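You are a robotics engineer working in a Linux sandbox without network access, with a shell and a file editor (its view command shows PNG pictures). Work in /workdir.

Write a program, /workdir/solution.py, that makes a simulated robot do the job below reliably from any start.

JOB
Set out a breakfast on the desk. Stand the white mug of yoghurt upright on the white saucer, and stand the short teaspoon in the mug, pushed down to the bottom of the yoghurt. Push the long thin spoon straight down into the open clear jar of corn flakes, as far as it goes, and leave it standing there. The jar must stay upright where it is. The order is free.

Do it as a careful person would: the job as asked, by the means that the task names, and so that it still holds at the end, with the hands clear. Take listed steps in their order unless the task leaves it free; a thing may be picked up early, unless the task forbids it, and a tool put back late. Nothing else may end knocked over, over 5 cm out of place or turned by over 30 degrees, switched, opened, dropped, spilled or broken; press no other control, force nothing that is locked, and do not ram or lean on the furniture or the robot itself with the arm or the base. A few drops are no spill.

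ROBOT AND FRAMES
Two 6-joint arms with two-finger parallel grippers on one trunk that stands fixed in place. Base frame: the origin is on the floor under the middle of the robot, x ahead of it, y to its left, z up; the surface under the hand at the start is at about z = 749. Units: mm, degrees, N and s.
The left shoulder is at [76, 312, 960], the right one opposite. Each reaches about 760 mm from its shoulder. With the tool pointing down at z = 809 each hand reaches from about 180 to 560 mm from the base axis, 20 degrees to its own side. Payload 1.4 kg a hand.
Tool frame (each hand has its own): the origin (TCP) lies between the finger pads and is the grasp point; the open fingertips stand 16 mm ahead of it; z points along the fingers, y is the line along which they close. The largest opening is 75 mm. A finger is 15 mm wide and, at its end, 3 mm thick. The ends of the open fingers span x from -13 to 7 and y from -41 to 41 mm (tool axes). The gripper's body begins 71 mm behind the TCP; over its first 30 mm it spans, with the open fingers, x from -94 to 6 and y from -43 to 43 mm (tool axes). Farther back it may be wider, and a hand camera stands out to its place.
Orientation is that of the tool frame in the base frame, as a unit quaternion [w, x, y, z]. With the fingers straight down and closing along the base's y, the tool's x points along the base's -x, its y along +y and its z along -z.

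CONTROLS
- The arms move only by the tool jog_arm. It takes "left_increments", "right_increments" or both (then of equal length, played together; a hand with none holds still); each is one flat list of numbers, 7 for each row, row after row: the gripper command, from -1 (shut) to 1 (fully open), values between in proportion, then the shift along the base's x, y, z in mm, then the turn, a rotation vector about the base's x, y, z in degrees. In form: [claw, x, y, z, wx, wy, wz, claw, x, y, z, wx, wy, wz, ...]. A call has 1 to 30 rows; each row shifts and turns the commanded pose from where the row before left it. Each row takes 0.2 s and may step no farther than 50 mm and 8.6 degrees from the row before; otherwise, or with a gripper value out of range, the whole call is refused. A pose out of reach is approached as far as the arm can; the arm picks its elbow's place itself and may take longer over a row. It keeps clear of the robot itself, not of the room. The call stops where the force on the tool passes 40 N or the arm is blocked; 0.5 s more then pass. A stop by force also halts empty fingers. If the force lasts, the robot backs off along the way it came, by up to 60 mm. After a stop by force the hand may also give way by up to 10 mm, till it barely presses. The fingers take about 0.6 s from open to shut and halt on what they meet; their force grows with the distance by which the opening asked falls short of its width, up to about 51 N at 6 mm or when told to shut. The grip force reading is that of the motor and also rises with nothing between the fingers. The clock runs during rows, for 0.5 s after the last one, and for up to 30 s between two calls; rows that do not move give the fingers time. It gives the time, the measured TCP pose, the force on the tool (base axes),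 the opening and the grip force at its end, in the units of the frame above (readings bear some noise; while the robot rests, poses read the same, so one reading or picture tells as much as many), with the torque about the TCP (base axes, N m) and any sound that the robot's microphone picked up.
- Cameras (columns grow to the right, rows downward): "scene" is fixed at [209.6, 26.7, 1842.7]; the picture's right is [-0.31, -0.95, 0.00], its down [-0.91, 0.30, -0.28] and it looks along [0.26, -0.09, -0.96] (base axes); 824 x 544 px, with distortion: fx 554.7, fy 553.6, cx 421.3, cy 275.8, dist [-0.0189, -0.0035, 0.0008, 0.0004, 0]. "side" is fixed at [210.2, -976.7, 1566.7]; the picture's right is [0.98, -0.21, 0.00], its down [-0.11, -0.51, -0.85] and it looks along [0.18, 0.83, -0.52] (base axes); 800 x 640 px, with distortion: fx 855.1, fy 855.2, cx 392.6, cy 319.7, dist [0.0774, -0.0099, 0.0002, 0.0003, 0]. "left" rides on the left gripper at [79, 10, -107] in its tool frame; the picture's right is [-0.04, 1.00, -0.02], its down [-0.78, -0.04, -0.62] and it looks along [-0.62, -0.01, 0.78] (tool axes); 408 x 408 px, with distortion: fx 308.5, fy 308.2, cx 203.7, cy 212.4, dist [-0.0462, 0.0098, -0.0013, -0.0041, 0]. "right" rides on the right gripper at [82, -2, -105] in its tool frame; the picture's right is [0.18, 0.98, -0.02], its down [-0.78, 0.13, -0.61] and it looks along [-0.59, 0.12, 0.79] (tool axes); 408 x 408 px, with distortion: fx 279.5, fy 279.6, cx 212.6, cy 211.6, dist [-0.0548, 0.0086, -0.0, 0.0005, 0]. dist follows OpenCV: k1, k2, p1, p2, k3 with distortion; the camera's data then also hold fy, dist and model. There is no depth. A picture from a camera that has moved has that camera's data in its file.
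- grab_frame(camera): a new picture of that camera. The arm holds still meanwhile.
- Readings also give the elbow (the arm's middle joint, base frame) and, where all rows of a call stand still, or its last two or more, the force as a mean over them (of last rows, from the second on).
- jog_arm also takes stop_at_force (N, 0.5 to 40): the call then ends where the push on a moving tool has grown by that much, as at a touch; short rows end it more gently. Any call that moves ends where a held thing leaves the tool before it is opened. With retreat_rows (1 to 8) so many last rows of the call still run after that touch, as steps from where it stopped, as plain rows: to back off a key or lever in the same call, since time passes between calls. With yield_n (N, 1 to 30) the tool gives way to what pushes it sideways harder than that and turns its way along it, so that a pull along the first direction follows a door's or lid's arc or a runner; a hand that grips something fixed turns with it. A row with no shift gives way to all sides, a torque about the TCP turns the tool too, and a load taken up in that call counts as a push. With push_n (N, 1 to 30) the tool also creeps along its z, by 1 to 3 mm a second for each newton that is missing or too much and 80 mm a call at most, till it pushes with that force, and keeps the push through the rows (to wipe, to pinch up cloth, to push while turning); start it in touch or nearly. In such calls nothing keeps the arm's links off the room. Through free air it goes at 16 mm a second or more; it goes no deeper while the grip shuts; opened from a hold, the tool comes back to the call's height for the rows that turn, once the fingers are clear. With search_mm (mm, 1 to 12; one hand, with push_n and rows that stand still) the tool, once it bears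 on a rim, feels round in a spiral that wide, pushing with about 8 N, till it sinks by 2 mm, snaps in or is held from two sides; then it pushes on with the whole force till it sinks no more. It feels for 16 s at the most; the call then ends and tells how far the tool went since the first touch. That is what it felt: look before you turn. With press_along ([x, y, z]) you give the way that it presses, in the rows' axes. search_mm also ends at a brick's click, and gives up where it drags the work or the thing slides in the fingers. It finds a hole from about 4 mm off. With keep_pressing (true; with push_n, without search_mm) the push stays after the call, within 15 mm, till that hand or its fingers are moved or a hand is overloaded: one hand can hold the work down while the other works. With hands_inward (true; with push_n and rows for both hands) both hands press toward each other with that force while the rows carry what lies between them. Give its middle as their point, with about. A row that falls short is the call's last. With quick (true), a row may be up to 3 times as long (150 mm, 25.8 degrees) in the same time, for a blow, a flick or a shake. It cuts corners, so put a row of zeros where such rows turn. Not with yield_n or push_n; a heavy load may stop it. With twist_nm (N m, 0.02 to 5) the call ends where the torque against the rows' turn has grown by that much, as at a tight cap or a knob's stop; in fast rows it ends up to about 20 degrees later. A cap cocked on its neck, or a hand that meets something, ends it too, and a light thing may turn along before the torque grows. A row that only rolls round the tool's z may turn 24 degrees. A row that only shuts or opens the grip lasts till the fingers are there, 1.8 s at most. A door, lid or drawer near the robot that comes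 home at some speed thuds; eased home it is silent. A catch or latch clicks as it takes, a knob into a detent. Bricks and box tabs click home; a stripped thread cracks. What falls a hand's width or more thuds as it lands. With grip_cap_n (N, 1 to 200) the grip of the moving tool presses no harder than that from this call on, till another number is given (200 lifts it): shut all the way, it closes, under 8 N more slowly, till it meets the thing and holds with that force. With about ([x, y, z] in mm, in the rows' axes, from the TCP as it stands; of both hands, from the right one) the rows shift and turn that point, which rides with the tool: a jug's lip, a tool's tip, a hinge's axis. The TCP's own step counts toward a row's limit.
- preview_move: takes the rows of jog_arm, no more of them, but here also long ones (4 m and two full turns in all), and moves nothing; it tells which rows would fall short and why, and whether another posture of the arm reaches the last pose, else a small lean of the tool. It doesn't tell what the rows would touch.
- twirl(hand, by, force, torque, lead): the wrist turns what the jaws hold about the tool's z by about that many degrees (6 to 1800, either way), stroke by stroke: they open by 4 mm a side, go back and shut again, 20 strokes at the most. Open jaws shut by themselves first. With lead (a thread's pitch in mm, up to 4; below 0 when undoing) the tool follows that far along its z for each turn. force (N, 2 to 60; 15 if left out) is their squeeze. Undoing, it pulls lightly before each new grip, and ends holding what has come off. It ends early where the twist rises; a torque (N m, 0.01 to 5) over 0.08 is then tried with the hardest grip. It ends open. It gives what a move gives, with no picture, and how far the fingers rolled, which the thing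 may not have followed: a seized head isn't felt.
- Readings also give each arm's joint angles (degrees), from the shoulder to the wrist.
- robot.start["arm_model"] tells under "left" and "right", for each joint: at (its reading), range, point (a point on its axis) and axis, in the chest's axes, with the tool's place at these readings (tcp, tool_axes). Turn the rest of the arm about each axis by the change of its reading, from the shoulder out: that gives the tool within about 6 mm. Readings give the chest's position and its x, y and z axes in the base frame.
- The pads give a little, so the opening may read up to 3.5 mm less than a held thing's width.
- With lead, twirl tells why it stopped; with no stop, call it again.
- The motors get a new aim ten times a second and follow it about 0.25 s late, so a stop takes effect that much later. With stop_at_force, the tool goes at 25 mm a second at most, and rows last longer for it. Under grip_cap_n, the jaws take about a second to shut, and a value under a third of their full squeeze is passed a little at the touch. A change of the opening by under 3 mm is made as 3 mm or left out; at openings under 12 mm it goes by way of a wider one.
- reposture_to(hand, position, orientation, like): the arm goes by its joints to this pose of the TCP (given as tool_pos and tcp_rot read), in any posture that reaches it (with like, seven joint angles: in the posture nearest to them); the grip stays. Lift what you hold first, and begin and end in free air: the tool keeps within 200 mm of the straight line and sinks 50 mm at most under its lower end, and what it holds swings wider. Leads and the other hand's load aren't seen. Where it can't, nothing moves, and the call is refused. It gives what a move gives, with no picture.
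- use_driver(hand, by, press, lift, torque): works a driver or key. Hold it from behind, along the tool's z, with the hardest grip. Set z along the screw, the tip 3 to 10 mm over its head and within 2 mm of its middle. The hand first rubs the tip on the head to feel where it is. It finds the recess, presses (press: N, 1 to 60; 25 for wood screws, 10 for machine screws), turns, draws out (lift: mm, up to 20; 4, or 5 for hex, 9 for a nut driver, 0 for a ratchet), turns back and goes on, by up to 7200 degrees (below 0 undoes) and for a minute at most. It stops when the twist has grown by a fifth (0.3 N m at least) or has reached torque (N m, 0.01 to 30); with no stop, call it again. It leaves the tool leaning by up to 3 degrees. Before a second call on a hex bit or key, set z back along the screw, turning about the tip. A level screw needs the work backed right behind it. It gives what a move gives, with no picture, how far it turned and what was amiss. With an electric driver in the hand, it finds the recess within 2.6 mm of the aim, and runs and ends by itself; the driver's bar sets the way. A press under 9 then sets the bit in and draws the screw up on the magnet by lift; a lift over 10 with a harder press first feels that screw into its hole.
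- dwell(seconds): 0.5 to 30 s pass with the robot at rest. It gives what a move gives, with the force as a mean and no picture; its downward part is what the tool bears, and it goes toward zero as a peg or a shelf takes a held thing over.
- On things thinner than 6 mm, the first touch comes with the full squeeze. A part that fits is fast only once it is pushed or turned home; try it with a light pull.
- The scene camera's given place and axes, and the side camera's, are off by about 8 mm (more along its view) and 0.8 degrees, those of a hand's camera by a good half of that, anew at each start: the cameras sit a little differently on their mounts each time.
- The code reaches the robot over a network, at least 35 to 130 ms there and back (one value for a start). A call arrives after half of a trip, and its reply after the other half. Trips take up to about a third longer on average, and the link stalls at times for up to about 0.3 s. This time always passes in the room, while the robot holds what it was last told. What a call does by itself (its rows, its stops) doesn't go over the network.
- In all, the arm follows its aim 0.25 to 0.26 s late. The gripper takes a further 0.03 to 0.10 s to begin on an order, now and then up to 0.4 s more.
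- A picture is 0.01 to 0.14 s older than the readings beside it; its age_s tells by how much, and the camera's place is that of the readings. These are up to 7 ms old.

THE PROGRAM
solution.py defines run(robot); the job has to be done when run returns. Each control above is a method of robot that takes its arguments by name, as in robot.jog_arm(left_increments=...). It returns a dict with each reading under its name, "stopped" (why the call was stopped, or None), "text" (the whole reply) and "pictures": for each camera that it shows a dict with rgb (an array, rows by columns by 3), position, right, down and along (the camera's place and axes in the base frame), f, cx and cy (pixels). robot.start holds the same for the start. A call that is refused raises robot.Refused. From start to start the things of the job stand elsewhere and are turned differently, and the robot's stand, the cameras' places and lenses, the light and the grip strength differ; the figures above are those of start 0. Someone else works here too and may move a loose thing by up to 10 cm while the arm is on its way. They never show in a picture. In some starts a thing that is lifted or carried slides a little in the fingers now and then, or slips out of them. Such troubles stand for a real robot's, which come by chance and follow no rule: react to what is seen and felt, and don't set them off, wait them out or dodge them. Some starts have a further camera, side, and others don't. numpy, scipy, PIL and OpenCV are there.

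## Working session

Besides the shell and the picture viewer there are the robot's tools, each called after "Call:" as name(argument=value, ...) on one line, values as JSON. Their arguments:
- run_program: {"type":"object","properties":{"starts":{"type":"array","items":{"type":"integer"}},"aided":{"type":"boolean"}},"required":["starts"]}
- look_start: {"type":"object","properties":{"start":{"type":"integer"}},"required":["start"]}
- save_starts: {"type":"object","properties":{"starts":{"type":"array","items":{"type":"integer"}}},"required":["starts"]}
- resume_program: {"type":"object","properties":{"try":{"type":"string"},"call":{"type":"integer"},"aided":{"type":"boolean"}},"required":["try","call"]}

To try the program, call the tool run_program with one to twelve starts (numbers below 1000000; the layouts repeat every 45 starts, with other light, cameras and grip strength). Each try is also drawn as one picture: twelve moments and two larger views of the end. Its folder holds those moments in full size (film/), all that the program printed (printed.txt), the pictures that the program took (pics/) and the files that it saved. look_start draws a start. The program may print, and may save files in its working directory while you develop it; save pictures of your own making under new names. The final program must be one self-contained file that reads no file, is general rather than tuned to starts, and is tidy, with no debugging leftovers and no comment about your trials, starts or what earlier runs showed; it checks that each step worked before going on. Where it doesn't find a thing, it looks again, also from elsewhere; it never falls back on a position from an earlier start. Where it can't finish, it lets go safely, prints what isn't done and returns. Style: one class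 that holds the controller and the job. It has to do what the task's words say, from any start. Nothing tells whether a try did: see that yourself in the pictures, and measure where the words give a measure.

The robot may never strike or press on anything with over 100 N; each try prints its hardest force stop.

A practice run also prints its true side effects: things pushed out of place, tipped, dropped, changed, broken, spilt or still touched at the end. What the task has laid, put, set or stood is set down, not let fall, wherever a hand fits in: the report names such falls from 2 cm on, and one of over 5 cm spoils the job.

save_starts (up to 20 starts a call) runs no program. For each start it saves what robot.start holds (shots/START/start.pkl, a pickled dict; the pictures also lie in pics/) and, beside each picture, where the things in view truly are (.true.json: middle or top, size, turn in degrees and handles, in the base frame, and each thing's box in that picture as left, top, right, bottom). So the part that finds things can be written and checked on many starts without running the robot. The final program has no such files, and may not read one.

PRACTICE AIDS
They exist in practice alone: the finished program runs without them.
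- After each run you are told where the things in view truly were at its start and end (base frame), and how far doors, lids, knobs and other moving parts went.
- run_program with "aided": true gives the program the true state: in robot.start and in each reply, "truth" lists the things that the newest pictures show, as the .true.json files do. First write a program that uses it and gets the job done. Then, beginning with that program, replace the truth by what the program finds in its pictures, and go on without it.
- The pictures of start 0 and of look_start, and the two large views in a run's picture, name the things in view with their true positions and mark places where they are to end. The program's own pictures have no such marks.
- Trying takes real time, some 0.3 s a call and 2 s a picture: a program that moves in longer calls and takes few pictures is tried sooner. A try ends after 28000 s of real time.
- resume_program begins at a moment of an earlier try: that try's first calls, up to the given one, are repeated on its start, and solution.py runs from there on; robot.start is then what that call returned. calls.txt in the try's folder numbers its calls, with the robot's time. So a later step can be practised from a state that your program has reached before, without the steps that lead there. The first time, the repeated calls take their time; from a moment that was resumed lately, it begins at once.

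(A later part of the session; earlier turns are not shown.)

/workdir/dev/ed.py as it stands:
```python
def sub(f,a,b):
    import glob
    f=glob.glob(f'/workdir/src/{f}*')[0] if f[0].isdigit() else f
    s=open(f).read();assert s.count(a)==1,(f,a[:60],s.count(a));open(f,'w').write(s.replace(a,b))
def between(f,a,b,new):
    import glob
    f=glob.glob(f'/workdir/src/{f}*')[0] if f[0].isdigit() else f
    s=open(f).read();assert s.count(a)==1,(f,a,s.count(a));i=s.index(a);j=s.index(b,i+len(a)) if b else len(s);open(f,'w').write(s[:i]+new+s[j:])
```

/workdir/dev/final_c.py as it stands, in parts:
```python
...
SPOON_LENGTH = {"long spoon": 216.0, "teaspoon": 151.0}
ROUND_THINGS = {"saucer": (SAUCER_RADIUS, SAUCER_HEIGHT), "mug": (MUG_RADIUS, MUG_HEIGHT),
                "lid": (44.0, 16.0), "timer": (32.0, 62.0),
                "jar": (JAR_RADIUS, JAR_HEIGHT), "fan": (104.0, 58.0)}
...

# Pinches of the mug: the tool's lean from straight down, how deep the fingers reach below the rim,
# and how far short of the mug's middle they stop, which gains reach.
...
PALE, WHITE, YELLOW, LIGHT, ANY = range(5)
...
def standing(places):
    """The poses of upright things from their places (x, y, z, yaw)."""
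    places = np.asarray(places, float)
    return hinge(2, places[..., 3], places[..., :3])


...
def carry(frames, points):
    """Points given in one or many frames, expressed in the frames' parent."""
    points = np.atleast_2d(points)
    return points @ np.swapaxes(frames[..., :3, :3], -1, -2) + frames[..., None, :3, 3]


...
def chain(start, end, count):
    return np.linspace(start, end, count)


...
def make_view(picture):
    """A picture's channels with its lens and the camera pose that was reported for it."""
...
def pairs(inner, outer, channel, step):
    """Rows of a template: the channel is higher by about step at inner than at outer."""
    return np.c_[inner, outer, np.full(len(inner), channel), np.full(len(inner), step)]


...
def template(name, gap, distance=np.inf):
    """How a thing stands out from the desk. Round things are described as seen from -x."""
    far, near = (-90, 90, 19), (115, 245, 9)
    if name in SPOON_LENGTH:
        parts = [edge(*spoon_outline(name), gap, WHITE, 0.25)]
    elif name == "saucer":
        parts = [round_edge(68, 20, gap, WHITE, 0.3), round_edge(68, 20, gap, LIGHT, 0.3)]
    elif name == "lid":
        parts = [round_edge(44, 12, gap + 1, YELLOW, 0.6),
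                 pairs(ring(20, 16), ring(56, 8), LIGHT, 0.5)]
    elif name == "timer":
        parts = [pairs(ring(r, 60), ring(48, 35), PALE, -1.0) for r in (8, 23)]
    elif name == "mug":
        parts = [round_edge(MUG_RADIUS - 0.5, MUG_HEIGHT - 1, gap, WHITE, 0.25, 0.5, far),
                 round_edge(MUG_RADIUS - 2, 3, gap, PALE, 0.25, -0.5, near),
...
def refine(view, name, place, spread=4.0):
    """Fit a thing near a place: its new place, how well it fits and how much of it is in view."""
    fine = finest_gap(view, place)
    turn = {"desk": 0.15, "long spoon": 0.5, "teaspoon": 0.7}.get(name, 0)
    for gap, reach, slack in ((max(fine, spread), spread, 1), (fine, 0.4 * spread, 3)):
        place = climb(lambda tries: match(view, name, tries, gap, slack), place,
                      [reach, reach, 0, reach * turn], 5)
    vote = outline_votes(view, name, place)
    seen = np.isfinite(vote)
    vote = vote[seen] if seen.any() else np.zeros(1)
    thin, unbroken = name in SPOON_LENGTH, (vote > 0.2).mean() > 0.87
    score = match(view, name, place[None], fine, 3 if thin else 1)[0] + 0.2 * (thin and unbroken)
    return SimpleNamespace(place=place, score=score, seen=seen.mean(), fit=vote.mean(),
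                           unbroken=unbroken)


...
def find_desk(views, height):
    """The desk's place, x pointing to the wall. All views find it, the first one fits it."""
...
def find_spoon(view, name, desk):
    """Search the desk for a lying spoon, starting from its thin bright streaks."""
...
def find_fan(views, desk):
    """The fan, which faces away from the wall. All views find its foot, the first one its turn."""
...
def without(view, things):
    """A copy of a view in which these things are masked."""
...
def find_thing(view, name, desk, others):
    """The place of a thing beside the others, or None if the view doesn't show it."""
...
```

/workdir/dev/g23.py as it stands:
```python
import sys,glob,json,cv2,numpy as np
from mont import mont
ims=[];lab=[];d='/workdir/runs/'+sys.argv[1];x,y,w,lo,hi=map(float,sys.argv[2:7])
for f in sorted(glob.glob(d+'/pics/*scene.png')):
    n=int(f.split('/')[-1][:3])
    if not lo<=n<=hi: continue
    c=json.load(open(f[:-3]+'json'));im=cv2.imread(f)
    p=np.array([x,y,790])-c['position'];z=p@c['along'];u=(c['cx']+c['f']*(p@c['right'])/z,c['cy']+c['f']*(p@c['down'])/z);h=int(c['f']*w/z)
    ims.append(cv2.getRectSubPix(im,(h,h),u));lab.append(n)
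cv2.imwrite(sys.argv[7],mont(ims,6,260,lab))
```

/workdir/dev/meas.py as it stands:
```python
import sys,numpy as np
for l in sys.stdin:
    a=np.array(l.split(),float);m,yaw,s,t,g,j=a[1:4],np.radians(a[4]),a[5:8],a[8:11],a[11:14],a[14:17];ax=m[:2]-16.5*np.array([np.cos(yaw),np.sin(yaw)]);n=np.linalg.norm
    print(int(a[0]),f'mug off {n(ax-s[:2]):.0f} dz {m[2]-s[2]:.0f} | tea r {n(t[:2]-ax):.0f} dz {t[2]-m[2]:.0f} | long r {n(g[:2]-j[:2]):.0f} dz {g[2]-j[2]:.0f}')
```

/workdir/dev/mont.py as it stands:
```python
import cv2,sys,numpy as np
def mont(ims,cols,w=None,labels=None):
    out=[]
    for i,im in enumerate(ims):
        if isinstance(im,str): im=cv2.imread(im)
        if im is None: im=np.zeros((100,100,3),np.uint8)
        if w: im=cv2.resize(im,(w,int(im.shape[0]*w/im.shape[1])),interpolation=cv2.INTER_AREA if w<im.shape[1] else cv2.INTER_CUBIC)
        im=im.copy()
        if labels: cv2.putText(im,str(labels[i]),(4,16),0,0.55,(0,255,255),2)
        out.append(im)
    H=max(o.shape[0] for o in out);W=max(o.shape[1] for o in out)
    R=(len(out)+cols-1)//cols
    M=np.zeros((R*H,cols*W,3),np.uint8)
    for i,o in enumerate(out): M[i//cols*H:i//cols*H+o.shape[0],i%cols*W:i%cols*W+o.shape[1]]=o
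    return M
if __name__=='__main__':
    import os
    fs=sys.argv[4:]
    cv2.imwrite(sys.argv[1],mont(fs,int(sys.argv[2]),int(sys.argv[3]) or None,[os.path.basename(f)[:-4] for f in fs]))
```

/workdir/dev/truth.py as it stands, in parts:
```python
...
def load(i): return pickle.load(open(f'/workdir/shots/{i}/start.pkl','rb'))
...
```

Call:
run_program(starts=[508892,228640,626316,62314,989824,827456,837933,265005,341737,206899])

```text
start 508892: the program ran to its end; ended at 1106 s after 461 calls; force stops 0; side effects: soda spoon was not pressed home; picture: runs/054_start508892/film.png
truly, at the start (base frame, mm): diner mug middle [627.0, -244.0, 792.0], turned -69.0 degrees; saucer middle [463.0, -209.0, 756.0], turned -78.0 degrees; teaspoon middle [350.0, -113.0, 748.0], turned -82.0 degrees; soda spoon middle [418.0, 55.0, 748.0], turned -89.0 degrees; corn flakes jar middle [530.0, -8.0, 820.0], turned 14.0 degrees; dial middle [428.0, -380.0, 793.0], turned to 0.0 degrees (shut 0.0, open 355.0); kitchen timer middle [428.0, -380.0, 763.0], turned -128.0 degrees; desk fan speed dial middle [539.0, 313.0, 793.0], turned to 0.0 degrees (shut 0.0, open 120.0); desk fan middle [578.0, 255.0, 945.0], turned -146.0 degrees; desk fan vanes middle [555.0, 289.0, 1010.0], turned to 0.0 degrees (shut 0.0, open 180.0); desk drawer middle [460.0, -54.0, 637.0], slid to 0.0 (shut 0.0, open 300.0); corn flakes jar cap middle [697.0, -9.0, 753.0], turned -158.0 degrees
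truly, at the end (base frame, mm): diner mug middle [477.0, -213.0, 801.0], turned -16.0 degrees; saucer middle [463.0, -209.0, 756.0], turned -78.0 degrees; teaspoon middle [443.0, -190.0, 837.0], turned -176.0 degrees; soda spoon middle [439.0, 41.0, 755.0], turned 101.0 degrees; corn flakes jar middle [530.0, -8.0, 820.0], turned 14.0 degrees; desk fan vanes middle [555.0, 289.0, 1010.0], turned to 0.0 degrees (shut 0.0, open 180.0); dial middle [428.0, -380.0, 793.0], turned to 0.0 degrees (shut 0.0, open 355.0); kitchen timer middle [428.0, -380.0, 763.0], turned -128.0 degrees; desk fan middle [578.0, 255.0, 945.0], turned -146.0 degrees; sales ledger middle [522.0, -763.0, 998.0], turned 163.0 degrees
truly, parts that move: dial turns from 0 (shut) to 355 (open) degrees: 0 at the start, 0 to 0 on the way, 0 at the end; desk fan speed dial turns from 0 (shut) to 120 (open) degrees: 0 at the start, 0 to 0 on the way, 0 at the end; desk fan vanes turns from 0 (shut) to 180 (open) degrees: 0 at the start, 0 to 0 on the way, 0 at the end; desk drawer slides from 0 (shut) to 300 (open) mm: 0 at the start, 0 to 0 on the way, 0 at the end; permit file drawer slides from 0 (shut) to 360 (open) mm: 0 at the start, 0 to 0 on the way, 0 at the end
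Taking a new look: stopped in row 16 (left hand): the held thing left the tool; the commanded pose is now the measured one
Taking a new look: the long spoon is no longer where it was
Taking a new look: the long spoon is no longer where it was
Taking a new look: stopped in row 11 (right hand): the held thing left the tool; the commanded pose is now the measured one
Taking a new look: the teaspoon is no longer where it was
Taking a new look: the long spoon is nowhere to be seen
Taking a new look: the long spoon is no longer where it was
Taking a new look: the long spoon is nowhere to be seen
Not done: the long spoon has not been brought to the jar.

start 228640: the program ran to its end; ended at 585 s after 288 calls; force stops 0; side effects: none; picture: runs/054_start228640/film.png
truly, at the start (base frame, mm): diner mug middle [727.0, -204.0, 800.0], turned 22.0 degrees; saucer middle [579.0, -180.0, 764.0], turned 14.0 degrees; teaspoon middle [403.0, -61.0, 755.0], turned 108.0 degrees; soda spoon middle [389.0, 191.0, 755.0], turned -72.0 degrees; corn flakes jar middle [630.0, 33.0, 828.0], turned 43.0 degrees; dial middle [482.0, -316.0, 801.0], turned to 0.0 degrees (shut 0.0, open 355.0); kitchen timer middle [482.0, -316.0, 770.0], turned -146.0 degrees; desk fan speed dial middle [653.0, 286.0, 800.0], turned to 0.0 degrees (shut 0.0, open 120.0); desk fan vanes middle [677.0, 270.0, 1018.0], turned to 0.0 degrees (shut 0.0, open 180.0); desk fan middle [712.0, 247.0, 952.0], turned -124.0 degrees; desk drawer middle [488.0, -29.0, 645.0], slid to 0.0 (shut 0.0, open 300.0)
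truly, at the end (base frame, mm): diner mug middle [586.0, -171.0, 809.0], turned 61.0 degrees; saucer middle [579.0, -181.0, 764.0], turned 16.0 degrees; teaspoon middle [551.0, -193.0, 843.0], turned 11.0 degrees; soda spoon middle [607.0, 47.0, 864.0], turned -29.0 degrees; corn flakes jar middle [630.0, 33.0, 828.0], turned 43.0 degrees; dial middle [482.0, -316.0, 801.0], turned to 0.0 degrees (shut 0.0, open 355.0); kitchen timer middle [482.0, -316.0, 770.0], turned -146.0 degrees; desk fan vanes middle [677.0, 270.0, 1018.0], turned to 0.0 degrees (shut 0.0, open 180.0)
truly, parts that move: dial turns from 0 (shut) to 355 (open) degrees: 0 at the start, 0 to 0 on the way, 0 at the end; desk fan speed dial turns from 0 (shut) to 120 (open) degrees: 0 at the start, 0 to 0 on the way, 0 at the end; desk fan vanes turns from 0 (shut) to 180 (open) degrees: 0 at the start, 0 to 0 on the way, 0 at the end; desk drawer slides from 0 (shut) to 300 (open) mm: 0 at the start, 0 to 0 on the way, 0 at the end; first aid cabinet door turns from 0 (shut) to 105 (open) degrees: 0 at the start, 0 to 0 on the way, 0 at the end
Taking a new look: the long spoon is no longer where it was

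start 626316: the program ran to its end; ended at 752 s after 373 calls; force stops 0; side effects: none; picture: runs/054_start626316/film.png
truly, at the start (base frame, mm): diner mug middle [679.0, -167.0, 804.0], turned 64.0 degrees; saucer middle [528.0, -230.0, 768.0], turned -163.0 degrees; teaspoon middle [332.0, -280.0, 760.0], turned 6.0 degrees; soda spoon middle [368.0, 39.0, 760.0], turned 60.0 degrees; corn flakes jar middle [539.0, -60.0, 832.0], turned 34.0 degrees; dial middle [383.0, -420.0, 805.0], turned to 0.0 degrees (shut 0.0, open 355.0); kitchen timer middle [383.0, -420.0, 774.0], turned -118.0 degrees; desk fan speed dial middle [578.0, 236.0, 804.0], turned to 0.0 degrees (shut 0.0, open 120.0); desk fan middle [619.0, 179.0, 957.0], turned -144.0 degrees; desk fan vanes middle [594.0, 213.0, 1022.0], turned to 0.0 degrees (shut 0.0, open 180.0); desk drawer middle [424.0, -35.0, 649.0], slid to 0.0 (shut 0.0, open 300.0); corn flakes jar cap middle [695.0, -37.0, 765.0], turned -140.0 degrees; permit file drawer middle [422.0, -735.0, 799.0], slid to 0.0 (shut 0.0, open 360.0)
truly, at the end (base frame, mm): diner mug middle [532.0, -216.0, 813.0], turned 67.0 degrees; saucer middle [528.0, -230.0, 768.0], turned -163.0 degrees; teaspoon middle [499.0, -226.0, 847.0], turned -4.0 degrees; soda spoon middle [517.0, -45.0, 868.0], turned -30.0 degrees; corn flakes jar middle [539.0, -60.0, 832.0], turned 34.0 degrees; dial middle [383.0, -420.0, 805.0], turned to 0.0 degrees (shut 0.0, open 355.0); kitchen timer middle [383.0, -420.0, 774.0], turned -118.0 degrees; desk fan vanes middle [594.0, 213.0, 1022.0], turned to 0.0 degrees (shut 0.0, open 180.0); permit file drawer middle [422.0, -735.0, 799.0], slid to 0.0 (shut 0.0, open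 360.0); desk fan speed dial middle [578.0, 236.0, 804.0], turned to 0.0 degrees (shut 0.0, open 120.0)
truly, parts that move: dial turns from 0 (shut) to 355 (open) degrees: 0 at the start, 0 to 0 on the way, 0 at the end; desk fan speed dial turns from 0 (shut) to 120 (open) degrees: 0 at the start, 0 to 0 on the way, 0 at the end; desk fan vanes turns from 0 (shut) to 180 (open) degrees: 0 at the start, 0 to 0 on the way, 0 at the end; desk drawer slides from 0 (shut) to 300 (open) mm: 0 at the start, 0 to 0 on the way, 0 at the end; permit file drawer slides from 0 (shut) to 360 (open) mm: 0 at the start, 0 to 0 on the way, 0 at the end; first aid cabinet door turns from 0 (shut) to 105 (open) degrees: 0 at the start, 0 to 0 on the way, 0 at the end
Taking a new look: stopped in row 12 (left hand): the held thing left the tool; the commanded pose is now the measured one
Taking a new look: the long spoon is no longer where it was
Taking a new look: stopped in row 13 (right hand): the held thing left the tool; the commanded pose is now the measured one
Taking a new look: stopped in row 4 (right hand): the held thing left the tool; the commanded pose is now the measured one
Taking a new look: the teaspoon is no longer where it was
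Taking a new look: stopped in row 4 (right hand): the held thing left the tool; the commanded pose is now the measured one

start 62314: the program ran to its end; ended at 577 s after 303 calls; force stops 0; side effects: none; picture: runs/054_start62314/film.png
truly, at the start (base frame, mm): diner mug middle [730.0, 89.0, 800.0], turned 9.0 degrees; saucer middle [608.0, -89.0, 764.0], turned -75.0 degrees; teaspoon middle [415.0, 133.0, 756.0], turned -131.0 degrees; soda spoon middle [500.0, 175.0, 756.0], turned 91.0 degrees; corn flakes jar middle [619.0, 188.0, 828.0], turned -91.0 degrees; dial middle [517.0, -208.0, 801.0], turned to 0.0 degrees (shut 0.0, open 355.0); kitchen timer middle [517.0, -208.0, 770.0], turned -56.0 degrees; desk fan speed dial middle [548.0, 391.0, 800.0], turned to 0.0 degrees (shut 0.0, open 120.0); desk fan vanes middle [577.0, 394.0, 1018.0], turned to 0.0 degrees (shut 0.0, open 180.0); desk fan middle [618.0, 398.0, 953.0], turned -85.0 degrees; permit file drawer middle [535.0, -625.0, 795.0], slid to 0.0 (shut 0.0, open 360.0); desk drawer middle [478.0, 73.0, 645.0], slid to 0.0 (shut 0.0, open 300.0); sales ledger middle [636.0, -610.0, 1006.0], turned -168.0 degrees; corn flakes jar cap middle [732.0, 227.0, 761.0], turned 173.0 degrees
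truly, at the end (base frame, mm): diner mug middle [627.0, -93.0, 809.0], turned -20.0 degrees; saucer middle [608.0, -89.0, 764.0], turned -75.0 degrees; teaspoon middle [586.0, -75.0, 844.0], turned -32.0 degrees; soda spoon middle [591.0, 190.0, 865.0], turned 0.0 degrees; corn flakes jar middle [619.0, 188.0, 828.0], turned -91.0 degrees; desk fan vanes middle [577.0, 394.0, 1018.0], turned to 0.0 degrees (shut 0.0, open 180.0); desk fan speed dial middle [548.0, 391.0, 800.0], turned to 0.0 degrees (shut 0.0, open 120.0); desk fan middle [618.0, 398.0, 953.0], turned -85.0 degrees; permit file drawer middle [535.0, -625.0, 795.0], slid to 0.0 (shut 0.0, open 360.0); sales ledger middle [636.0, -610.0, 1006.0], turned -168.0 degrees
truly, parts that move: dial turns from 0 (shut) to 355 (open) degrees: 0 at the start, 0 to 0 on the way, 0 at the end; desk fan speed dial turns from 0 (shut) to 120 (open) degrees: 0 at the start, 0 to 0 on the way, 0 at the end; desk fan vanes turns from 0 (shut) to 180 (open) degrees: 0 at the start, 0 to 0 on the way, 0 at the end; permit file drawer slides from 0 (shut) to 360 (open) mm: 0 at the start, 0 to 0 on the way, 0 at the end; desk drawer slides from 0 (shut) to 300 (open) mm: 0 at the start, 0 to 0 on the way, 0 at the end; first aid cabinet door turns from 0 (shut) to 105 (open) degrees: 0 at the start, 0 to 0 on the way, 0 at the end

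start 989824: the program ran to its end; ended at 515 s after 263 calls; force stops 0; side effects: none; picture: runs/054_start989824/film.png
truly, at the start (base frame, mm): diner mug middle [704.0, -132.0, 790.0], turned -37.0 degrees; saucer middle [541.0, -86.0, 754.0], turned 169.0 degrees; teaspoon middle [366.0, -86.0, 746.0], turned -147.0 degrees; soda spoon middle [339.0, 140.0, 746.0], turned -91.0 degrees; corn flakes jar middle [566.0, 80.0, 818.0], turned 2.0 degrees; dial middle [481.0, -302.0, 791.0], turned to 0.0 degrees (shut 0.0, open 355.0); kitchen timer middle [481.0, -302.0, 761.0], turned -86.0 degrees; desk fan speed dial middle [545.0, 316.0, 791.0], turned to 0.0 degrees (shut 0.0, open 120.0); desk fan vanes middle [573.0, 313.0, 1008.0], turned to 0.0 degrees (shut 0.0, open 180.0); desk fan middle [615.0, 308.0, 943.0], turned -97.0 degrees; desk drawer middle [445.0, -3.0, 635.0], slid to 0.0 (shut 0.0, open 300.0); permit file drawer middle [476.0, -703.0, 785.0], slid to 0.0 (shut 0.0, open 360.0); corn flakes jar cap middle [693.0, 110.0, 751.0], turned -158.0 degrees
truly, at the end (base frame, mm): diner mug middle [550.0, -92.0, 799.0], turned -58.0 degrees; saucer middle [541.0, -86.0, 754.0], turned 169.0 degrees; teaspoon middle [517.0, -65.0, 833.0], turned -35.0 degrees; soda spoon middle [542.0, 89.0, 854.0], turned -19.0 degrees; corn flakes jar middle [566.0, 80.0, 818.0], turned 2.0 degrees; desk fan vanes middle [573.0, 313.0, 1008.0], turned to 0.0 degrees (shut 0.0, open 180.0); dial middle [481.0, -302.0, 791.0], turned to 0.0 degrees (shut 0.0, open 355.0); kitchen timer middle [481.0, -302.0, 761.0], turned -86.0 degrees; desk fan speed dial middle [545.0, 316.0, 791.0], turned to 0.0 degrees (shut 0.0, open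 120.0); desk fan middle [615.0, 308.0, 943.0], turned -97.0 degrees
truly, parts that move: dial turns from 0 (shut) to 355 (open) degrees: 0 at the start, 0 to 0 on the way, 0 at the end; desk fan speed dial turns from 0 (shut) to 120 (open) degrees: 0 at the start, 0 to 0 on the way, 0 at the end; desk fan vanes turns from 0 (shut) to 180 (open) degrees: 0 at the start, 0 to 0 on the way, 0 at the end; desk drawer slides from 0 (shut) to 300 (open) mm: 0 at the start, 0 to 0 on the way, 0 at the end; permit file drawer slides from 0 (shut) to 360 (open) mm: 0 at the start, 0 to 0 on the way, 0 at the end; first aid cabinet door turns from 0 (shut) to 105 (open) degrees: 0 at the start, 0 to 0 on the way, 0 at the end

start 827456: the program ran to its end; ended at 490 s after 233 calls; force stops 0; side effects: none; picture: runs/054_start827456/film.png
truly, at the start (base frame, mm): diner mug middle [683.0, -105.0, 788.0], turned 84.0 degrees; saucer middle [490.0, -123.0, 752.0], turned -160.0 degrees; teaspoon middle [349.0, -52.0, 744.0], turned -86.0 degrees; soda spoon middle [360.0, 209.0, 744.0], turned -80.0 degrees; corn flakes jar middle [502.0, 39.0, 816.0], turned -172.0 degrees; dial middle [413.0, -361.0, 789.0], turned to 0.0 degrees (shut 0.0, open 355.0); kitchen timer middle [413.0, -361.0, 759.0], turned -37.0 degrees; desk fan speed dial middle [523.0, 336.0, 789.0], turned to 0.0 degrees (shut 0.0, open 120.0); desk fan vanes middle [544.0, 316.0, 1006.0], turned to 0.0 degrees (shut 0.0, open 180.0); desk fan middle [574.0, 287.0, 941.0], turned -134.0 degrees; desk drawer middle [478.0, 7.0, 633.0], slid to 0.0 (shut 0.0, open 300.0); permit file drawer middle [501.0, -693.0, 783.0], slid to 0.0 (shut 0.0, open 360.0); corn flakes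 jar cap middle [659.0, 89.0, 749.0], turned 168.0 degrees
truly, at the end (base frame, mm): diner mug middle [475.0, -121.0, 797.0], turned -178.0 degrees; saucer middle [490.0, -123.0, 752.0], turned -160.0 degrees; teaspoon middle [464.0, -122.0, 832.0], turned 1.0 degrees; soda spoon middle [480.0, 54.0, 853.0], turned -32.0 degrees; corn flakes jar middle [502.0, 39.0, 816.0], turned -172.0 degrees; dial middle [413.0, -361.0, 789.0], turned to 0.0 degrees (shut 0.0, open 355.0); desk fan vanes middle [544.0, 316.0, 1006.0], turned to 0.0 degrees (shut 0.0, open 180.0); kitchen timer middle [413.0, -361.0, 759.0], turned -37.0 degrees; desk fan speed dial middle [523.0, 336.0, 789.0], turned to 0.0 degrees (shut 0.0, open 120.0); desk fan middle [574.0, 287.0, 941.0], turned -134.0 degrees
truly, parts that move: dial turns from 0 (shut) to 355 (open) degrees: 0 at the start, 0 to 0 on the way, 0 at the end; desk fan speed dial turns from 0 (shut) to 120 (open) degrees: 0 at the start, 0 to 0 on the way, 0 at the end; desk fan vanes turns from 0 (shut) to 180 (open) degrees: 0 at the start, 0 to 0 on the way, 0 at the end; desk drawer slides from 0 (shut) to 300 (open) mm: 0 at the start, 0 to 0 on the way, 0 at the end; permit file drawer slides from 0 (shut) to 360 (open) mm: 0 at the start, 0 to 0 on the way, 0 at the end; first aid cabinet door turns from 0 (shut) to 105 (open) degrees: 0 at the start, 0 to 0 on the way, 0 at the end
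Taking a new look: the long spoon is no longer where it was

start 837933: the program ran to its end; ended at 485 s after 237 calls; force stops 0; side effects: none; picture: runs/054_start837933/film.png
truly, at the start (base frame, mm): diner mug middle [751.0, -154.0, 804.0], turned 97.0 degrees; saucer middle [561.0, -97.0, 767.0], turned 89.0 degrees; teaspoon middle [408.0, -166.0, 759.0], turned -93.0 degrees; soda spoon middle [431.0, 180.0, 759.0], turned -90.0 degrees; corn flakes jar middle [646.0, 83.0, 832.0], turned 73.0 degrees; dial middle [464.0, -347.0, 804.0], turned to 0.0 degrees (shut 0.0, open 355.0); kitchen timer middle [464.0, -347.0, 774.0], turned -104.0 degrees; desk fan speed dial middle [604.0, 339.0, 804.0], turned to 0.0 degrees (shut 0.0, open 120.0); desk fan middle [662.0, 300.0, 956.0], turned -124.0 degrees; desk fan vanes middle [628.0, 324.0, 1022.0], turned to 0.0 degrees (shut 0.0, open 180.0); desk drawer middle [472.0, 36.0, 649.0], slid to 0.0 (shut 0.0, open 300.0); permit file drawer middle [441.0, -664.0, 798.0], slid to 0.0 (shut 0.0, open 360.0); sales ledger middle [517.0, -654.0, 1009.0], turned 177.0 degrees; corn flakes jar cap middle [769.0, 92.0, 765.0], turned 154.0 degrees
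truly, at the end (base frame, mm): diner mug middle [555.0, -84.0, 813.0], turned 123.0 degrees; saucer middle [561.0, -97.0, 767.0], turned 89.0 degrees; teaspoon middle [537.0, -107.0, 848.0], turned 20.0 degrees; soda spoon middle [618.0, 88.0, 868.0], turned -9.0 degrees; corn flakes jar middle [646.0, 83.0, 832.0], turned 73.0 degrees; dial middle [464.0, -347.0, 804.0], turned to 0.0 degrees (shut 0.0, open 355.0); kitchen timer middle [464.0, -347.0, 774.0], turned -104.0 degrees; desk fan vanes middle [628.0, 324.0, 1022.0], turned to 0.0 degrees (shut 0.0, open 180.0); desk fan speed dial middle [604.0, 339.0, 804.0], turned to 0.0 degrees (shut 0.0, open 120.0); sales ledger middle [517.0, -654.0, 1009.0], turned 177.0 degrees; desk fan middle [662.0, 300.0, 956.0], turned -124.0 degrees
truly, parts that move: dial turns from 0 (shut) to 355 (open) degrees: 0 at the start, 0 to 0 on the way, 0 at the end; desk fan speed dial turns from 0 (shut) to 120 (open) degrees: 0 at the start, 0 to 0 on the way, 0 at the end; desk fan vanes turns from 0 (shut) to 180 (open) degrees: 0 at the start, 0 to 0 on the way, 0 at the end; desk drawer slides from 0 (shut) to 300 (open) mm: 0 at the start, 0 to 0 on the way, 0 at the end; permit file drawer slides from 0 (shut) to 360 (open) mm: 0 at the start, 0 to 0 on the way, 0 at the end; first aid cabinet door turns from 0 (shut) to 105 (open) degrees: 0 at the start, 0 to 0 on the way, 0 at the end
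Taking a new look: the long spoon is no longer where it was

start 265005: the program ran to its end; ended at 509 s after 230 calls; force stops 0; side effects: none; picture: runs/054_start265005/film.png
truly, at the start (base frame, mm): diner mug middle [690.0, -197.0, 796.0], turned 32.0 degrees; saucer middle [471.0, -99.0, 760.0], turned -3.0 degrees; teaspoon middle [321.0, -119.0, 752.0], turned -75.0 degrees; soda spoon middle [362.0, 147.0, 752.0], turned -74.0 degrees; corn flakes jar middle [506.0, 97.0, 824.0], turned -148.0 degrees; dial middle [380.0, -258.0, 797.0], turned to 0.0 degrees (shut 0.0, open 355.0); kitchen timer middle [380.0, -258.0, 766.0], turned -83.0 degrees; desk fan vanes middle [460.0, 318.0, 1014.0], turned to 0.0 degrees (shut 0.0, open 180.0); desk fan speed dial middle [434.0, 329.0, 796.0], turned to 0.0 degrees (shut 0.0, open 120.0); desk fan middle [498.0, 300.0, 949.0], turned -115.0 degrees; permit file drawer middle [424.0, -670.0, 791.0], slid to 0.0 (shut 0.0, open 360.0); sales ledger middle [519.0, -661.0, 1002.0], turned 175.0 degrees; desk drawer middle [419.0, 31.0, 641.0], slid to 0.0 (shut 0.0, open 300.0)
truly, at the end (base frame, mm): diner mug middle [472.0, -80.0, 805.0], turned 89.0 degrees; saucer middle [471.0, -99.0, 760.0], turned -3.0 degrees; teaspoon middle [443.0, -100.0, 840.0], turned 14.0 degrees; soda spoon middle [478.0, 101.0, 861.0], turned -28.0 degrees; corn flakes jar middle [506.0, 97.0, 824.0], turned -148.0 degrees; desk fan vanes middle [460.0, 318.0, 1014.0], turned to 0.0 degrees (shut 0.0, open 180.0); desk fan middle [498.0, 300.0, 949.0], turned -115.0 degrees; desk fan speed dial middle [434.0, 329.0, 796.0], turned to 0.0 degrees (shut 0.0, open 120.0); dial middle [380.0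, -258.0, 797.0], turned to 0.0 degrees (shut 0.0, open 355.0); kitchen timer middle [380.0, -258.0, 766.0], turned -83.0 degrees
truly, parts that move: dial turns from 0 (shut) to 355 (open) degrees: 0 at the start, 0 to 0 on the way, 0 at the end; desk fan vanes turns from 0 (shut) to 180 (open) degrees: 0 at the start, 0 to 0 on the way, 0 at the end; desk fan speed dial turns from 0 (shut) to 120 (open) degrees: 0 at the start, 0 to 0 on the way, 0 at the end; permit file drawer slides from 0 (shut) to 360 (open) mm: 0 at the start, 0 to 0 on the way, 0 at the end; desk drawer slides from 0 (shut) to 300 (open) mm: 0 at the start, 0 to 0 on the way, 0 at the end; first aid cabinet door turns from 0 (shut) to 105 (open) degrees: 0 at the start, 0 to 0 on the way, 0 at the end

start 341737: the program ran to its end; ended at 525 s after 254 calls; force stops 0; side effects: none; picture: runs/054_start341737/film.png
truly, at the start (base frame, mm): diner mug middle [721.0, -154.0, 802.0], turned 27.0 degrees; saucer middle [474.0, -101.0, 766.0], turned -96.0 degrees; teaspoon middle [359.0, -44.0, 757.0], turned -82.0 degrees; soda spoon middle [414.0, 122.0, 757.0], turned -99.0 degrees; corn flakes jar middle [515.0, 66.0, 830.0], turned 111.0 degrees; dial middle [449.0, -294.0, 803.0], turned to 0.0 degrees (shut 0.0, open 355.0); kitchen timer middle [449.0, -294.0, 772.0], turned -62.0 degrees; desk fan speed dial middle [488.0, 399.0, 802.0], turned to 0.0 degrees (shut 0.0, open 120.0); desk fan middle [553.0, 372.0, 954.0], turned -113.0 degrees; desk fan vanes middle [515.0, 388.0, 1020.0], turned to 0.0 degrees (shut 0.0, open 180.0); desk drawer middle [468.0, 34.0, 647.0], slid to 0.0 (shut 0.0, open 300.0); corn flakes jar cap middle [666.0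, 121.0, 763.0], turned -176.0 degrees; permit file drawer middle [515.0, -664.0, 796.0], slid to 0.0 (shut 0.0, open 360.0)
truly, at the end (base frame, mm): diner mug middle [491.0, -98.0, 811.0], turned 33.0 degrees; saucer middle [474.0, -101.0, 766.0], turned -96.0 degrees; teaspoon middle [450.0, -103.0, 845.0], turned -1.0 degrees; soda spoon middle [495.0, 50.0, 866.0], turned 30.0 degrees; corn flakes jar middle [515.0, 66.0, 830.0], turned 111.0 degrees; desk fan vanes middle [515.0, 388.0, 1020.0], turned to 0.0 degrees (shut 0.0, open 180.0); dial middle [449.0, -294.0, 803.0], turned to 0.0 degrees (shut 0.0, open 355.0); kitchen timer middle [449.0, -294.0, 772.0], turned -62.0 degrees; desk fan speed dial middle [488.0, 399.0, 802.0], turned to 0.0 degrees (shut 0.0, open 120.0); desk fan middle [553.0, 372.0, 954.0], turned -113.0 degrees
truly, parts that move: dial turns from 0 (shut) to 355 (open) degrees: 0 at the start, 0 to 0 on the way, 0 at the end; desk fan speed dial turns from 0 (shut) to 120 (open) degrees: 0 at the start, 0 to 0 on the way, 0 at the end; desk fan vanes turns from 0 (shut) to 180 (open) degrees: 0 at the start, 0 to 0 on the way, 0 at the end; desk drawer slides from 0 (shut) to 300 (open) mm: 0 at the start, 0 to 0 on the way, 0 at the end; permit file drawer slides from 0 (shut) to 360 (open) mm: 0 at the start, 0 to 0 on the way, 0 at the end; first aid cabinet door turns from 0 (shut) to 105 (open) degrees: 0 at the start, 0 to 0 on the way, 0 at the end

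start 206899: the program ran to its end; ended at 513 s after 263 calls; force stops 0; side effects: none; picture: runs/054_start206899/film.png
truly, at the start (base frame, mm): diner mug middle [730.0, 89.0, 800.0], turned 9.0 degrees; saucer middle [608.0, -89.0, 764.0], turned -75.0 degrees; teaspoon middle [415.0, 133.0, 756.0], turned -131.0 degrees; soda spoon middle [500.0, 175.0, 756.0], turned 91.0 degrees; corn flakes jar middle [619.0, 188.0, 828.0], turned -91.0 degrees; dial middle [517.0, -208.0, 801.0], turned to 0.0 degrees (shut 0.0, open 355.0); kitchen timer middle [517.0, -208.0, 770.0], turned -56.0 degrees; desk fan speed dial middle [548.0, 391.0, 800.0], turned to 0.0 degrees (shut 0.0, open 120.0); desk fan vanes middle [577.0, 394.0, 1018.0], turned to 0.0 degrees (shut 0.0, open 180.0); desk fan middle [618.0, 398.0, 953.0], turned -85.0 degrees; permit file drawer middle [535.0, -625.0, 795.0], slid to 0.0 (shut 0.0, open 360.0); desk drawer middle [478.0, 73.0, 645.0], slid to 0.0 (shut 0.0, open 300.0); sales ledger middle [636.0, -610.0, 1006.0], turned -168.0 degrees; corn flakes jar cap middle [732.0, 227.0, 761.0], turned 173.0 degrees
truly, at the end (base frame, mm): diner mug middle [618.0, -98.0, 809.0], turned -44.0 degrees; saucer middle [608.0, -89.0, 764.0], turned -75.0 degrees; teaspoon middle [582.0, -74.0, 844.0], turned -28.0 degrees; soda spoon middle [598.0, 191.0, 865.0], turned 177.0 degrees; corn flakes jar middle [619.0, 188.0, 828.0], turned -91.0 degrees; desk fan vanes middle [577.0, 394.0, 1018.0], turned to 0.0 degrees (shut 0.0, open 180.0); dial middle [517.0, -208.0, 801.0], turned to 0.0 degrees (shut 0.0, open 355.0); desk fan speed dial middle [548.0, 391.0, 800.0], turned to 0.0 degrees (shut 0.0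, open 120.0); kitchen timer middle [517.0, -208.0, 770.0], turned -56.0 degrees; desk fan middle [618.0, 398.0, 953.0], turned -85.0 degrees
truly, parts that move: dial turns from 0 (shut) to 355 (open) degrees: 0 at the start, 0 to 0 on the way, 0 at the end; desk fan speed dial turns from 0 (shut) to 120 (open) degrees: 0 at the start, 0 to 0 on the way, 0 at the end; desk fan vanes turns from 0 (shut) to 180 (open) degrees: 0 at the start, 0 to 0 on the way, 0 at the end; permit file drawer slides from 0 (shut) to 360 (open) mm: 0 at the start, 0 to 0 on the way, 0 at the end; desk drawer slides from 0 (shut) to 300 (open) mm: 0 at the start, 0 to 0 on the way, 0 at the end; first aid cabinet door turns from 0 (shut) to 105 (open) degrees: 0 at the start, 0 to 0 on the way, 0 at the end
```

```bash
cd /workdir/dev; sed -i 's/mont(ims,6,260,lab)/mont(ims,6,240,lab)/' g23.py; python3 g23.py 054_start508892 450 0 480 0 190 m2.png; ls ../runs/054_start508892/pics | grep png | sed 's/.png//' | tr '\n' ' '; python3 meas.py <<'E'
228640 586 -171 809 61 579 -181 764 551 -193 843 607 47 864 630 33 828
626316 532 -216 813 67 528 -230 768 499 -226 847 517 -45 868 539 -60 832
62314 627 -93 809 -20 608 -89 764 586 -75 844 591 190 865 619 188 828
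989824 550 -92 799 -58 541 -86 754 517 -65 833 542 89 854 566 80 818
827456 475 -121 797 -178 490 -123 752 464 -122 832 480 54 853 502 39 816
837933 555 -84 813 123 561 -97 767 537 -107 848 618 88 868 646 83 832
265005 472 -80 805 89 471 -99 760 443 -100 840 478 101 861 506 97 824
341737 491 -98 811 33 474 -101 766 450 -103 845 495 50 866 515 66 830
206899 618 -98 809 -44 608 -89 764 582 -74 844 598 191 865 619 188 828
E
```

```text
000_left 000_right 000_scene 000_side 004_scene 008_left 012_left 016_left 019_left 023_left 028_left 031_scene 037_scene 038_left 071_scene 076_scene 077_left 100_scene 104_left 107_left 111_left 114_left 118_left 121_left 125_right 128_right 131_right 135_right 138_right 141_right 145_scene 153_scene 154_left 156_scene 159_left 163_left 166_left 169_left 173_left 176_left 179_right 183_right 186_right 189_right 192_right 196_right 199_scene 206_scene 207_right 210_scene 214_scene 215_right 235_scene 252_scene 256_scene 257_right 278_scene 282_scene 283_right 285_scene 288_scene 289_left 322_scene 326_scene 327_left 344_scene 370_scene 373_left 376_left 379_left 382_left 385_left 389_left 392_right 395_right 398_right 401_right 404_right 407_right 411_scene 412_scene 415_left 418_left 421_left 424_left 427_left 430_left 434_right 437_right 440_right 443_right 446_right 449_right 452_scene 455_scene 456_left 458_scene 461_left 464_left 467_left 470_left 473_left 476_left 479_right 483_right 486_right 489_right 492_right 495_right 498_scene 499_scene 228640 mug off 5 dz 45 | tea r 28 dz 34 | long r 27 dz 36
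626316 mug off 3 dz 45 | tea r 27 dz 34 | long r 27 dz 36
62314 mug off 4 dz 45 | tea r 28 dz 35 | long r 28 dz 37
989824 mug off 8 dz 45 | tea r 28 dz 34 | long r 26 dz 36
827456 mug off 3 dz 45 | tea r 28 dz 35 | long r 27 dz 37
837933 mug off 3 dz 46 | tea r 28 dz 35 | long r 28 dz 36
265005 mug off 3 dz 45 | tea r 29 dz 35 | long r 28 dz 37
341737 mug off 7 dz 45 | tea r 27 dz 34 | long r 26 dz 36
206899 mug off 3 dz 45 | tea r 27 dz 35 | long r 21 dz 37
```

View /workdir/dev/m2.png

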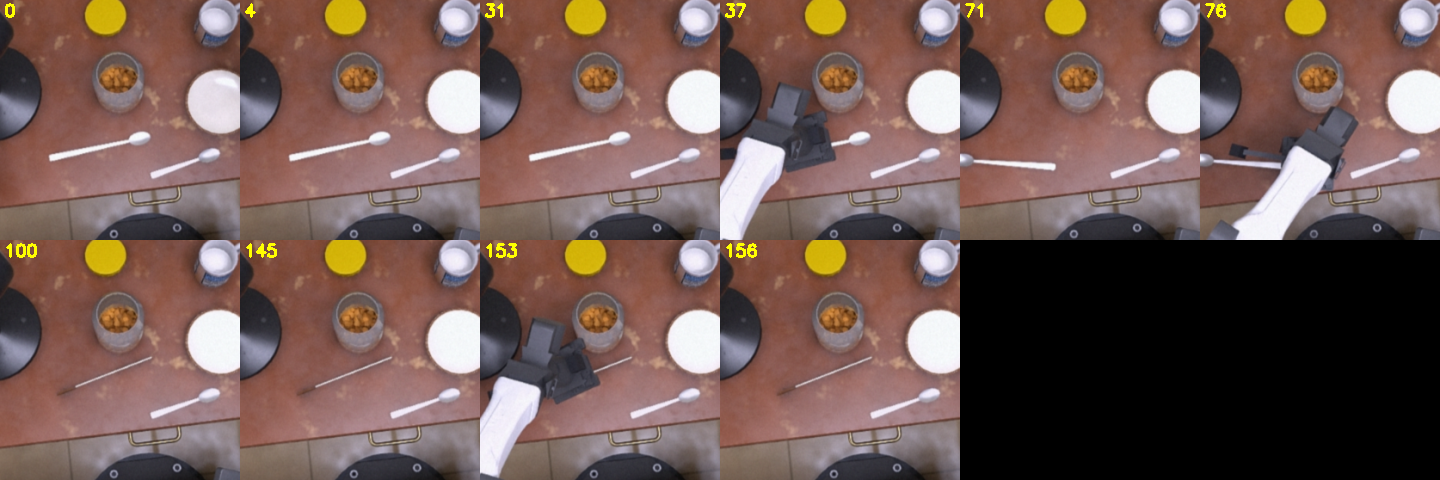

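```bash
cd /workdir/dev; python3 - <<'E'
import cv2
from mont import mont
d='../runs/054_start508892/pics/'
n=['154_left','456_left','104_left','107_left','111_left','114_left','118_left','121_left','125_right','128_right','131_right']
ims=[cv2.imread(d+k+'.png') for k in n]
import json,numpy as np
c=json.load(open(d+'100_scene.json'));p=np.array([439,41,755])-c['position'];z=p@c['along'];u=(c['cx']+c['f']*(p@c['right'])/z,c['cy']+c['f']*(p@c['down'])/z);h=int(c['f']*300/z)
ims.append(cv2.getRectSubPix(cv2.imread(d+'100_scene.png'),(h,h),u));n.append('scene')
cv2.imwrite('m2.png',mont(ims,4,360,n))
E
```

```text
(no output)
```

View /workdir/dev/m2.png

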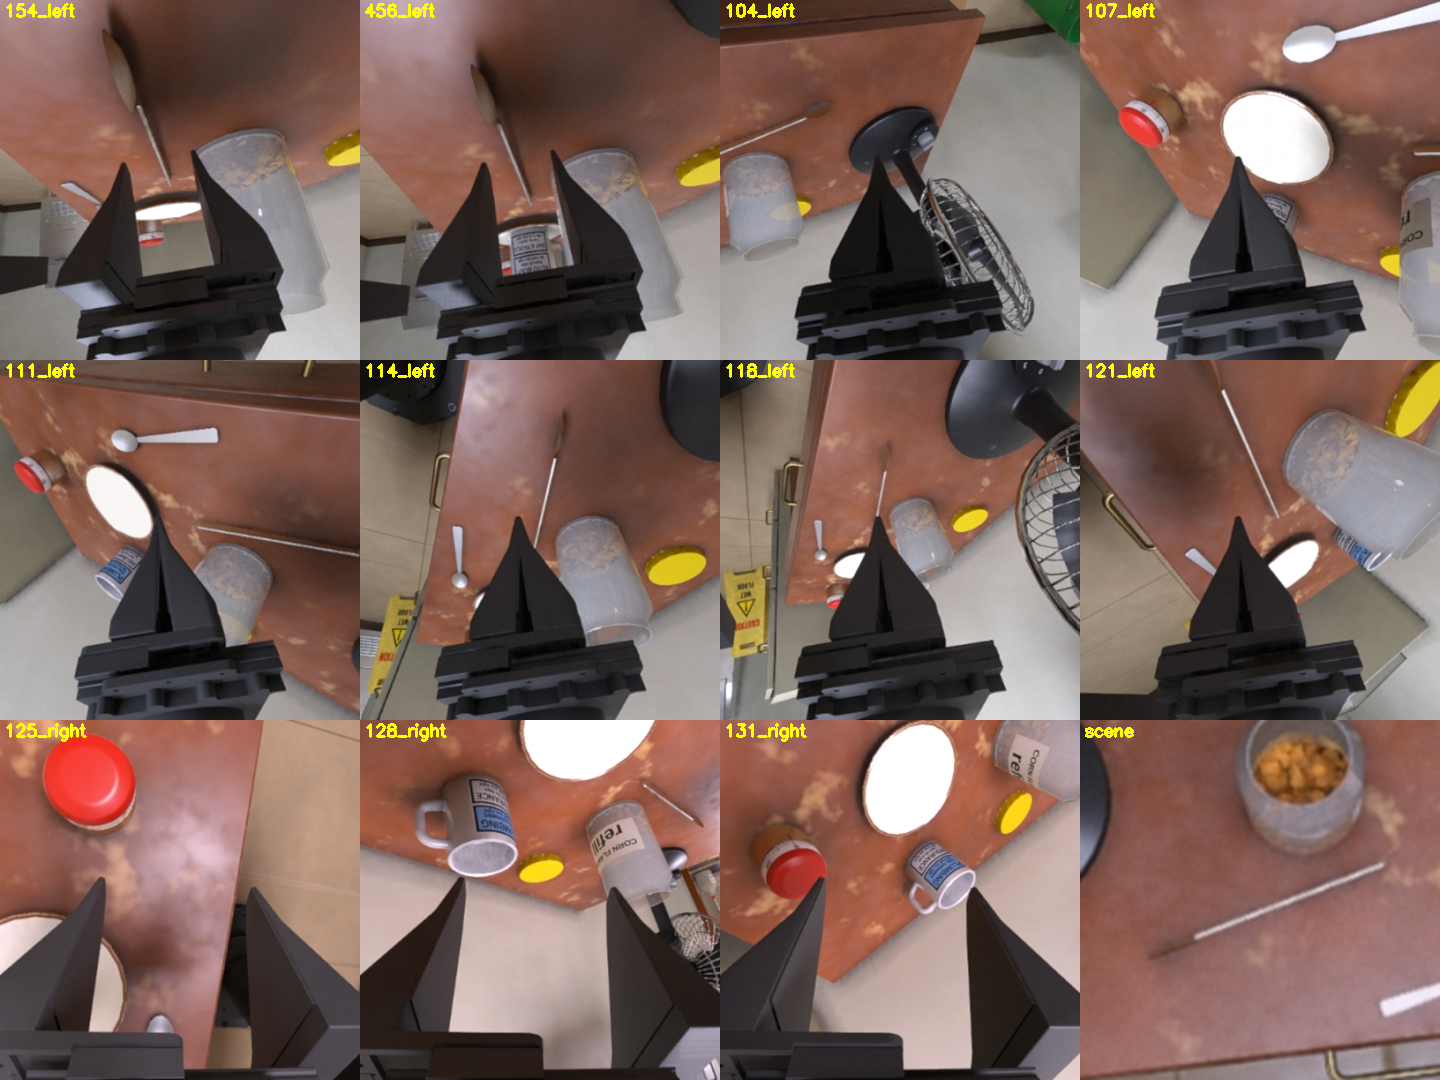

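```bash
cd /workdir/dev; export OMP_NUM_THREADS=1 OPENBLAS_NUM_THREADS=1
cat > e64.py <<'E'
from ed import *
sub('00','''# Pinches of the mug:''','''# A spoon that has landed on its edge is laid down with this roll, from which it settles flat.
ON_EDGE, TOPPLE_ROLL = " on edge", 25.0

# Pinches of the mug:''')
sub('20','''    elif name == "saucer":
''','''    elif name.endswith(ON_EDGE):
        half = SPOON_LENGTH[name.removesuffix(ON_EDGE)] / 2
        ridge = chain((3 - half, 0, 12), (half - 41, 0, 14), 20)
        bowl = chain((half - 30, 0, 12), (half - 6, 0, 12), 3)
        sides, ends = np.outer([-1, 1], [0, 2 * gap + 2, 0]), ridge[[0, -1]]
        parts = [pairs(ridge, ridge + side, WHITE, 0.2) for side in sides]
        parts += [pairs(bowl, bowl + 1.5 * side, LIGHT, -0.1) for side in sides]
        parts.append(pairs(ends, ends + np.outer([-1, 1], [2 * gap + 6, 0, 0]), WHITE, 0.2))
    elif name == "saucer":
''')
sub('20','''    turn = {"desk": 0.15, "long spoon": 0.5, "teaspoon": 0.7}.get(name, 0)''','''    turn = {"desk": 0.15, "long spoon": 0.5, "teaspoon": 0.7}.get(name.removesuffix(ON_EDGE), 0)''')
sub('20','thin, unbroken = name in SPOON_LENGTH,','thin, unbroken = "spoon" in name,')
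sub('20','''        if name in SPOON_LENGTH:
            found.append''','''        if "spoon" in name:
            found.append''')
E
python3 e64.py
cat > g32.py <<'E'
from lib import *
import json
def pic(f):
    p=json.load(open(f+'.json'));p['rgb']=cv2.imread(f+'.png')[...,::-1];return p
d='../runs/054_start508892/pics/'
v=make_view(pic(d+'100_scene'));desk=find_desk([v,make_view(pic(d+'000_side'))],749.)
for n in ('100_scene','145_scene','370_scene','499_scene','154_left','456_left','114_left','111_left','104_left','128_right'):
    v=make_view(pic(d+n))
    if 'scene' in n:
        found={'fan':find_fan([v],desk)}
        for name in [*ROUND_THINGS,'teaspoon']:
            if name not in found:
                p=find_thing(v,name,desk,found)
                if p is not None: found[name]=p
    w=without(v,found);f=find_spoon(w,'long spoon on edge',desk)
    r=refine(w,'long spoon on edge',np.r_[carry(standing(f.place),[-38,0,0])[0],f.place[3]+180],2)
    print(n,f.place,'fit %.2f seen %.2f score %.2f'%(f.fit,f.seen,f.score),f.unbroken,'| reversed %.2f %.2f'%(r.fit,r.score),r.unbroken)
E
python3 g32.py; ls sv | wc -l; sed -n 1,12p v1.py | cut -c1-200
```

```text
100_scene [429.7  31.8 749.  100.2] fit 0.90 seen 1.00 score 0.77 True | reversed 0.81 0.72 True
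145_scene [429.8  30.7 749.  100.2] fit 0.90 seen 1.00 score 0.78 True | reversed 0.81 0.72 True
370_scene [429.9  31.8 749.  100.1] fit 0.90 seen 1.00 score 0.78 True | reversed 0.80 0.51 False
499_scene [430.1  30.5 749.  100.2] fit 0.91 seen 1.00 score 0.79 True | reversed 0.81 0.52 False
154_left [439.6   5.  749.   94.3] fit 0.82 seen 0.94 score 0.82 True | reversed 0.99 0.82 True
456_left [437.6   8.1 749.   94.1] fit 0.86 seen 0.98 score 0.86 True | reversed 0.99 0.85 True
114_left [439.3  13.7 749.   94.6] fit 0.79 seen 1.00 score 0.82 True | reversed 0.73 0.58 False
111_left [ 364.  -163.3  749.   -84. ] fit 0.68 seen 0.88 score 0.37 False | reversed 0.63 0.33 False
104_left [421.7  82.6 749.   98.1] fit 0.43 seen 1.00 score 0.36 False | reversed 0.31 0.26 False
128_right [445.6  28.2 749.   96.3] fit 0.93 seen 0.73 score 0.73 True | reversed 0.99 0.65 True
102
from lib import *
def one(i):
    S=TR.load(i);B=Breakfast(SimpleNamespace(start=S));B.survey(B.first_views[:1]);D,W=tworld(i);o=[]
    sh=np.median([B.things[n][:2]-W[n][:2] for n in W if n in B.things],0)
    e=B.desk-D
    if length(e[:2]-sh)>25 or abs(e[3])>3: o.append(f'desk {e}')
    for n in NM:
        if n in W and n in B.things:
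            e=length(B.things[n][:2]-W[n][:2]-sh);a=abs(wrapped(B.things[n][3]-W[n][3])) if n in GOALS or n=='fan' else 0
            if e>15 or a>25: o.append(f'{n} e{e:.0f} a{a:.0f}')
        elif n in W and n!='timer':
            s=np.isfinite(outline_votes(B.scene,n,W[n])).mean()
```

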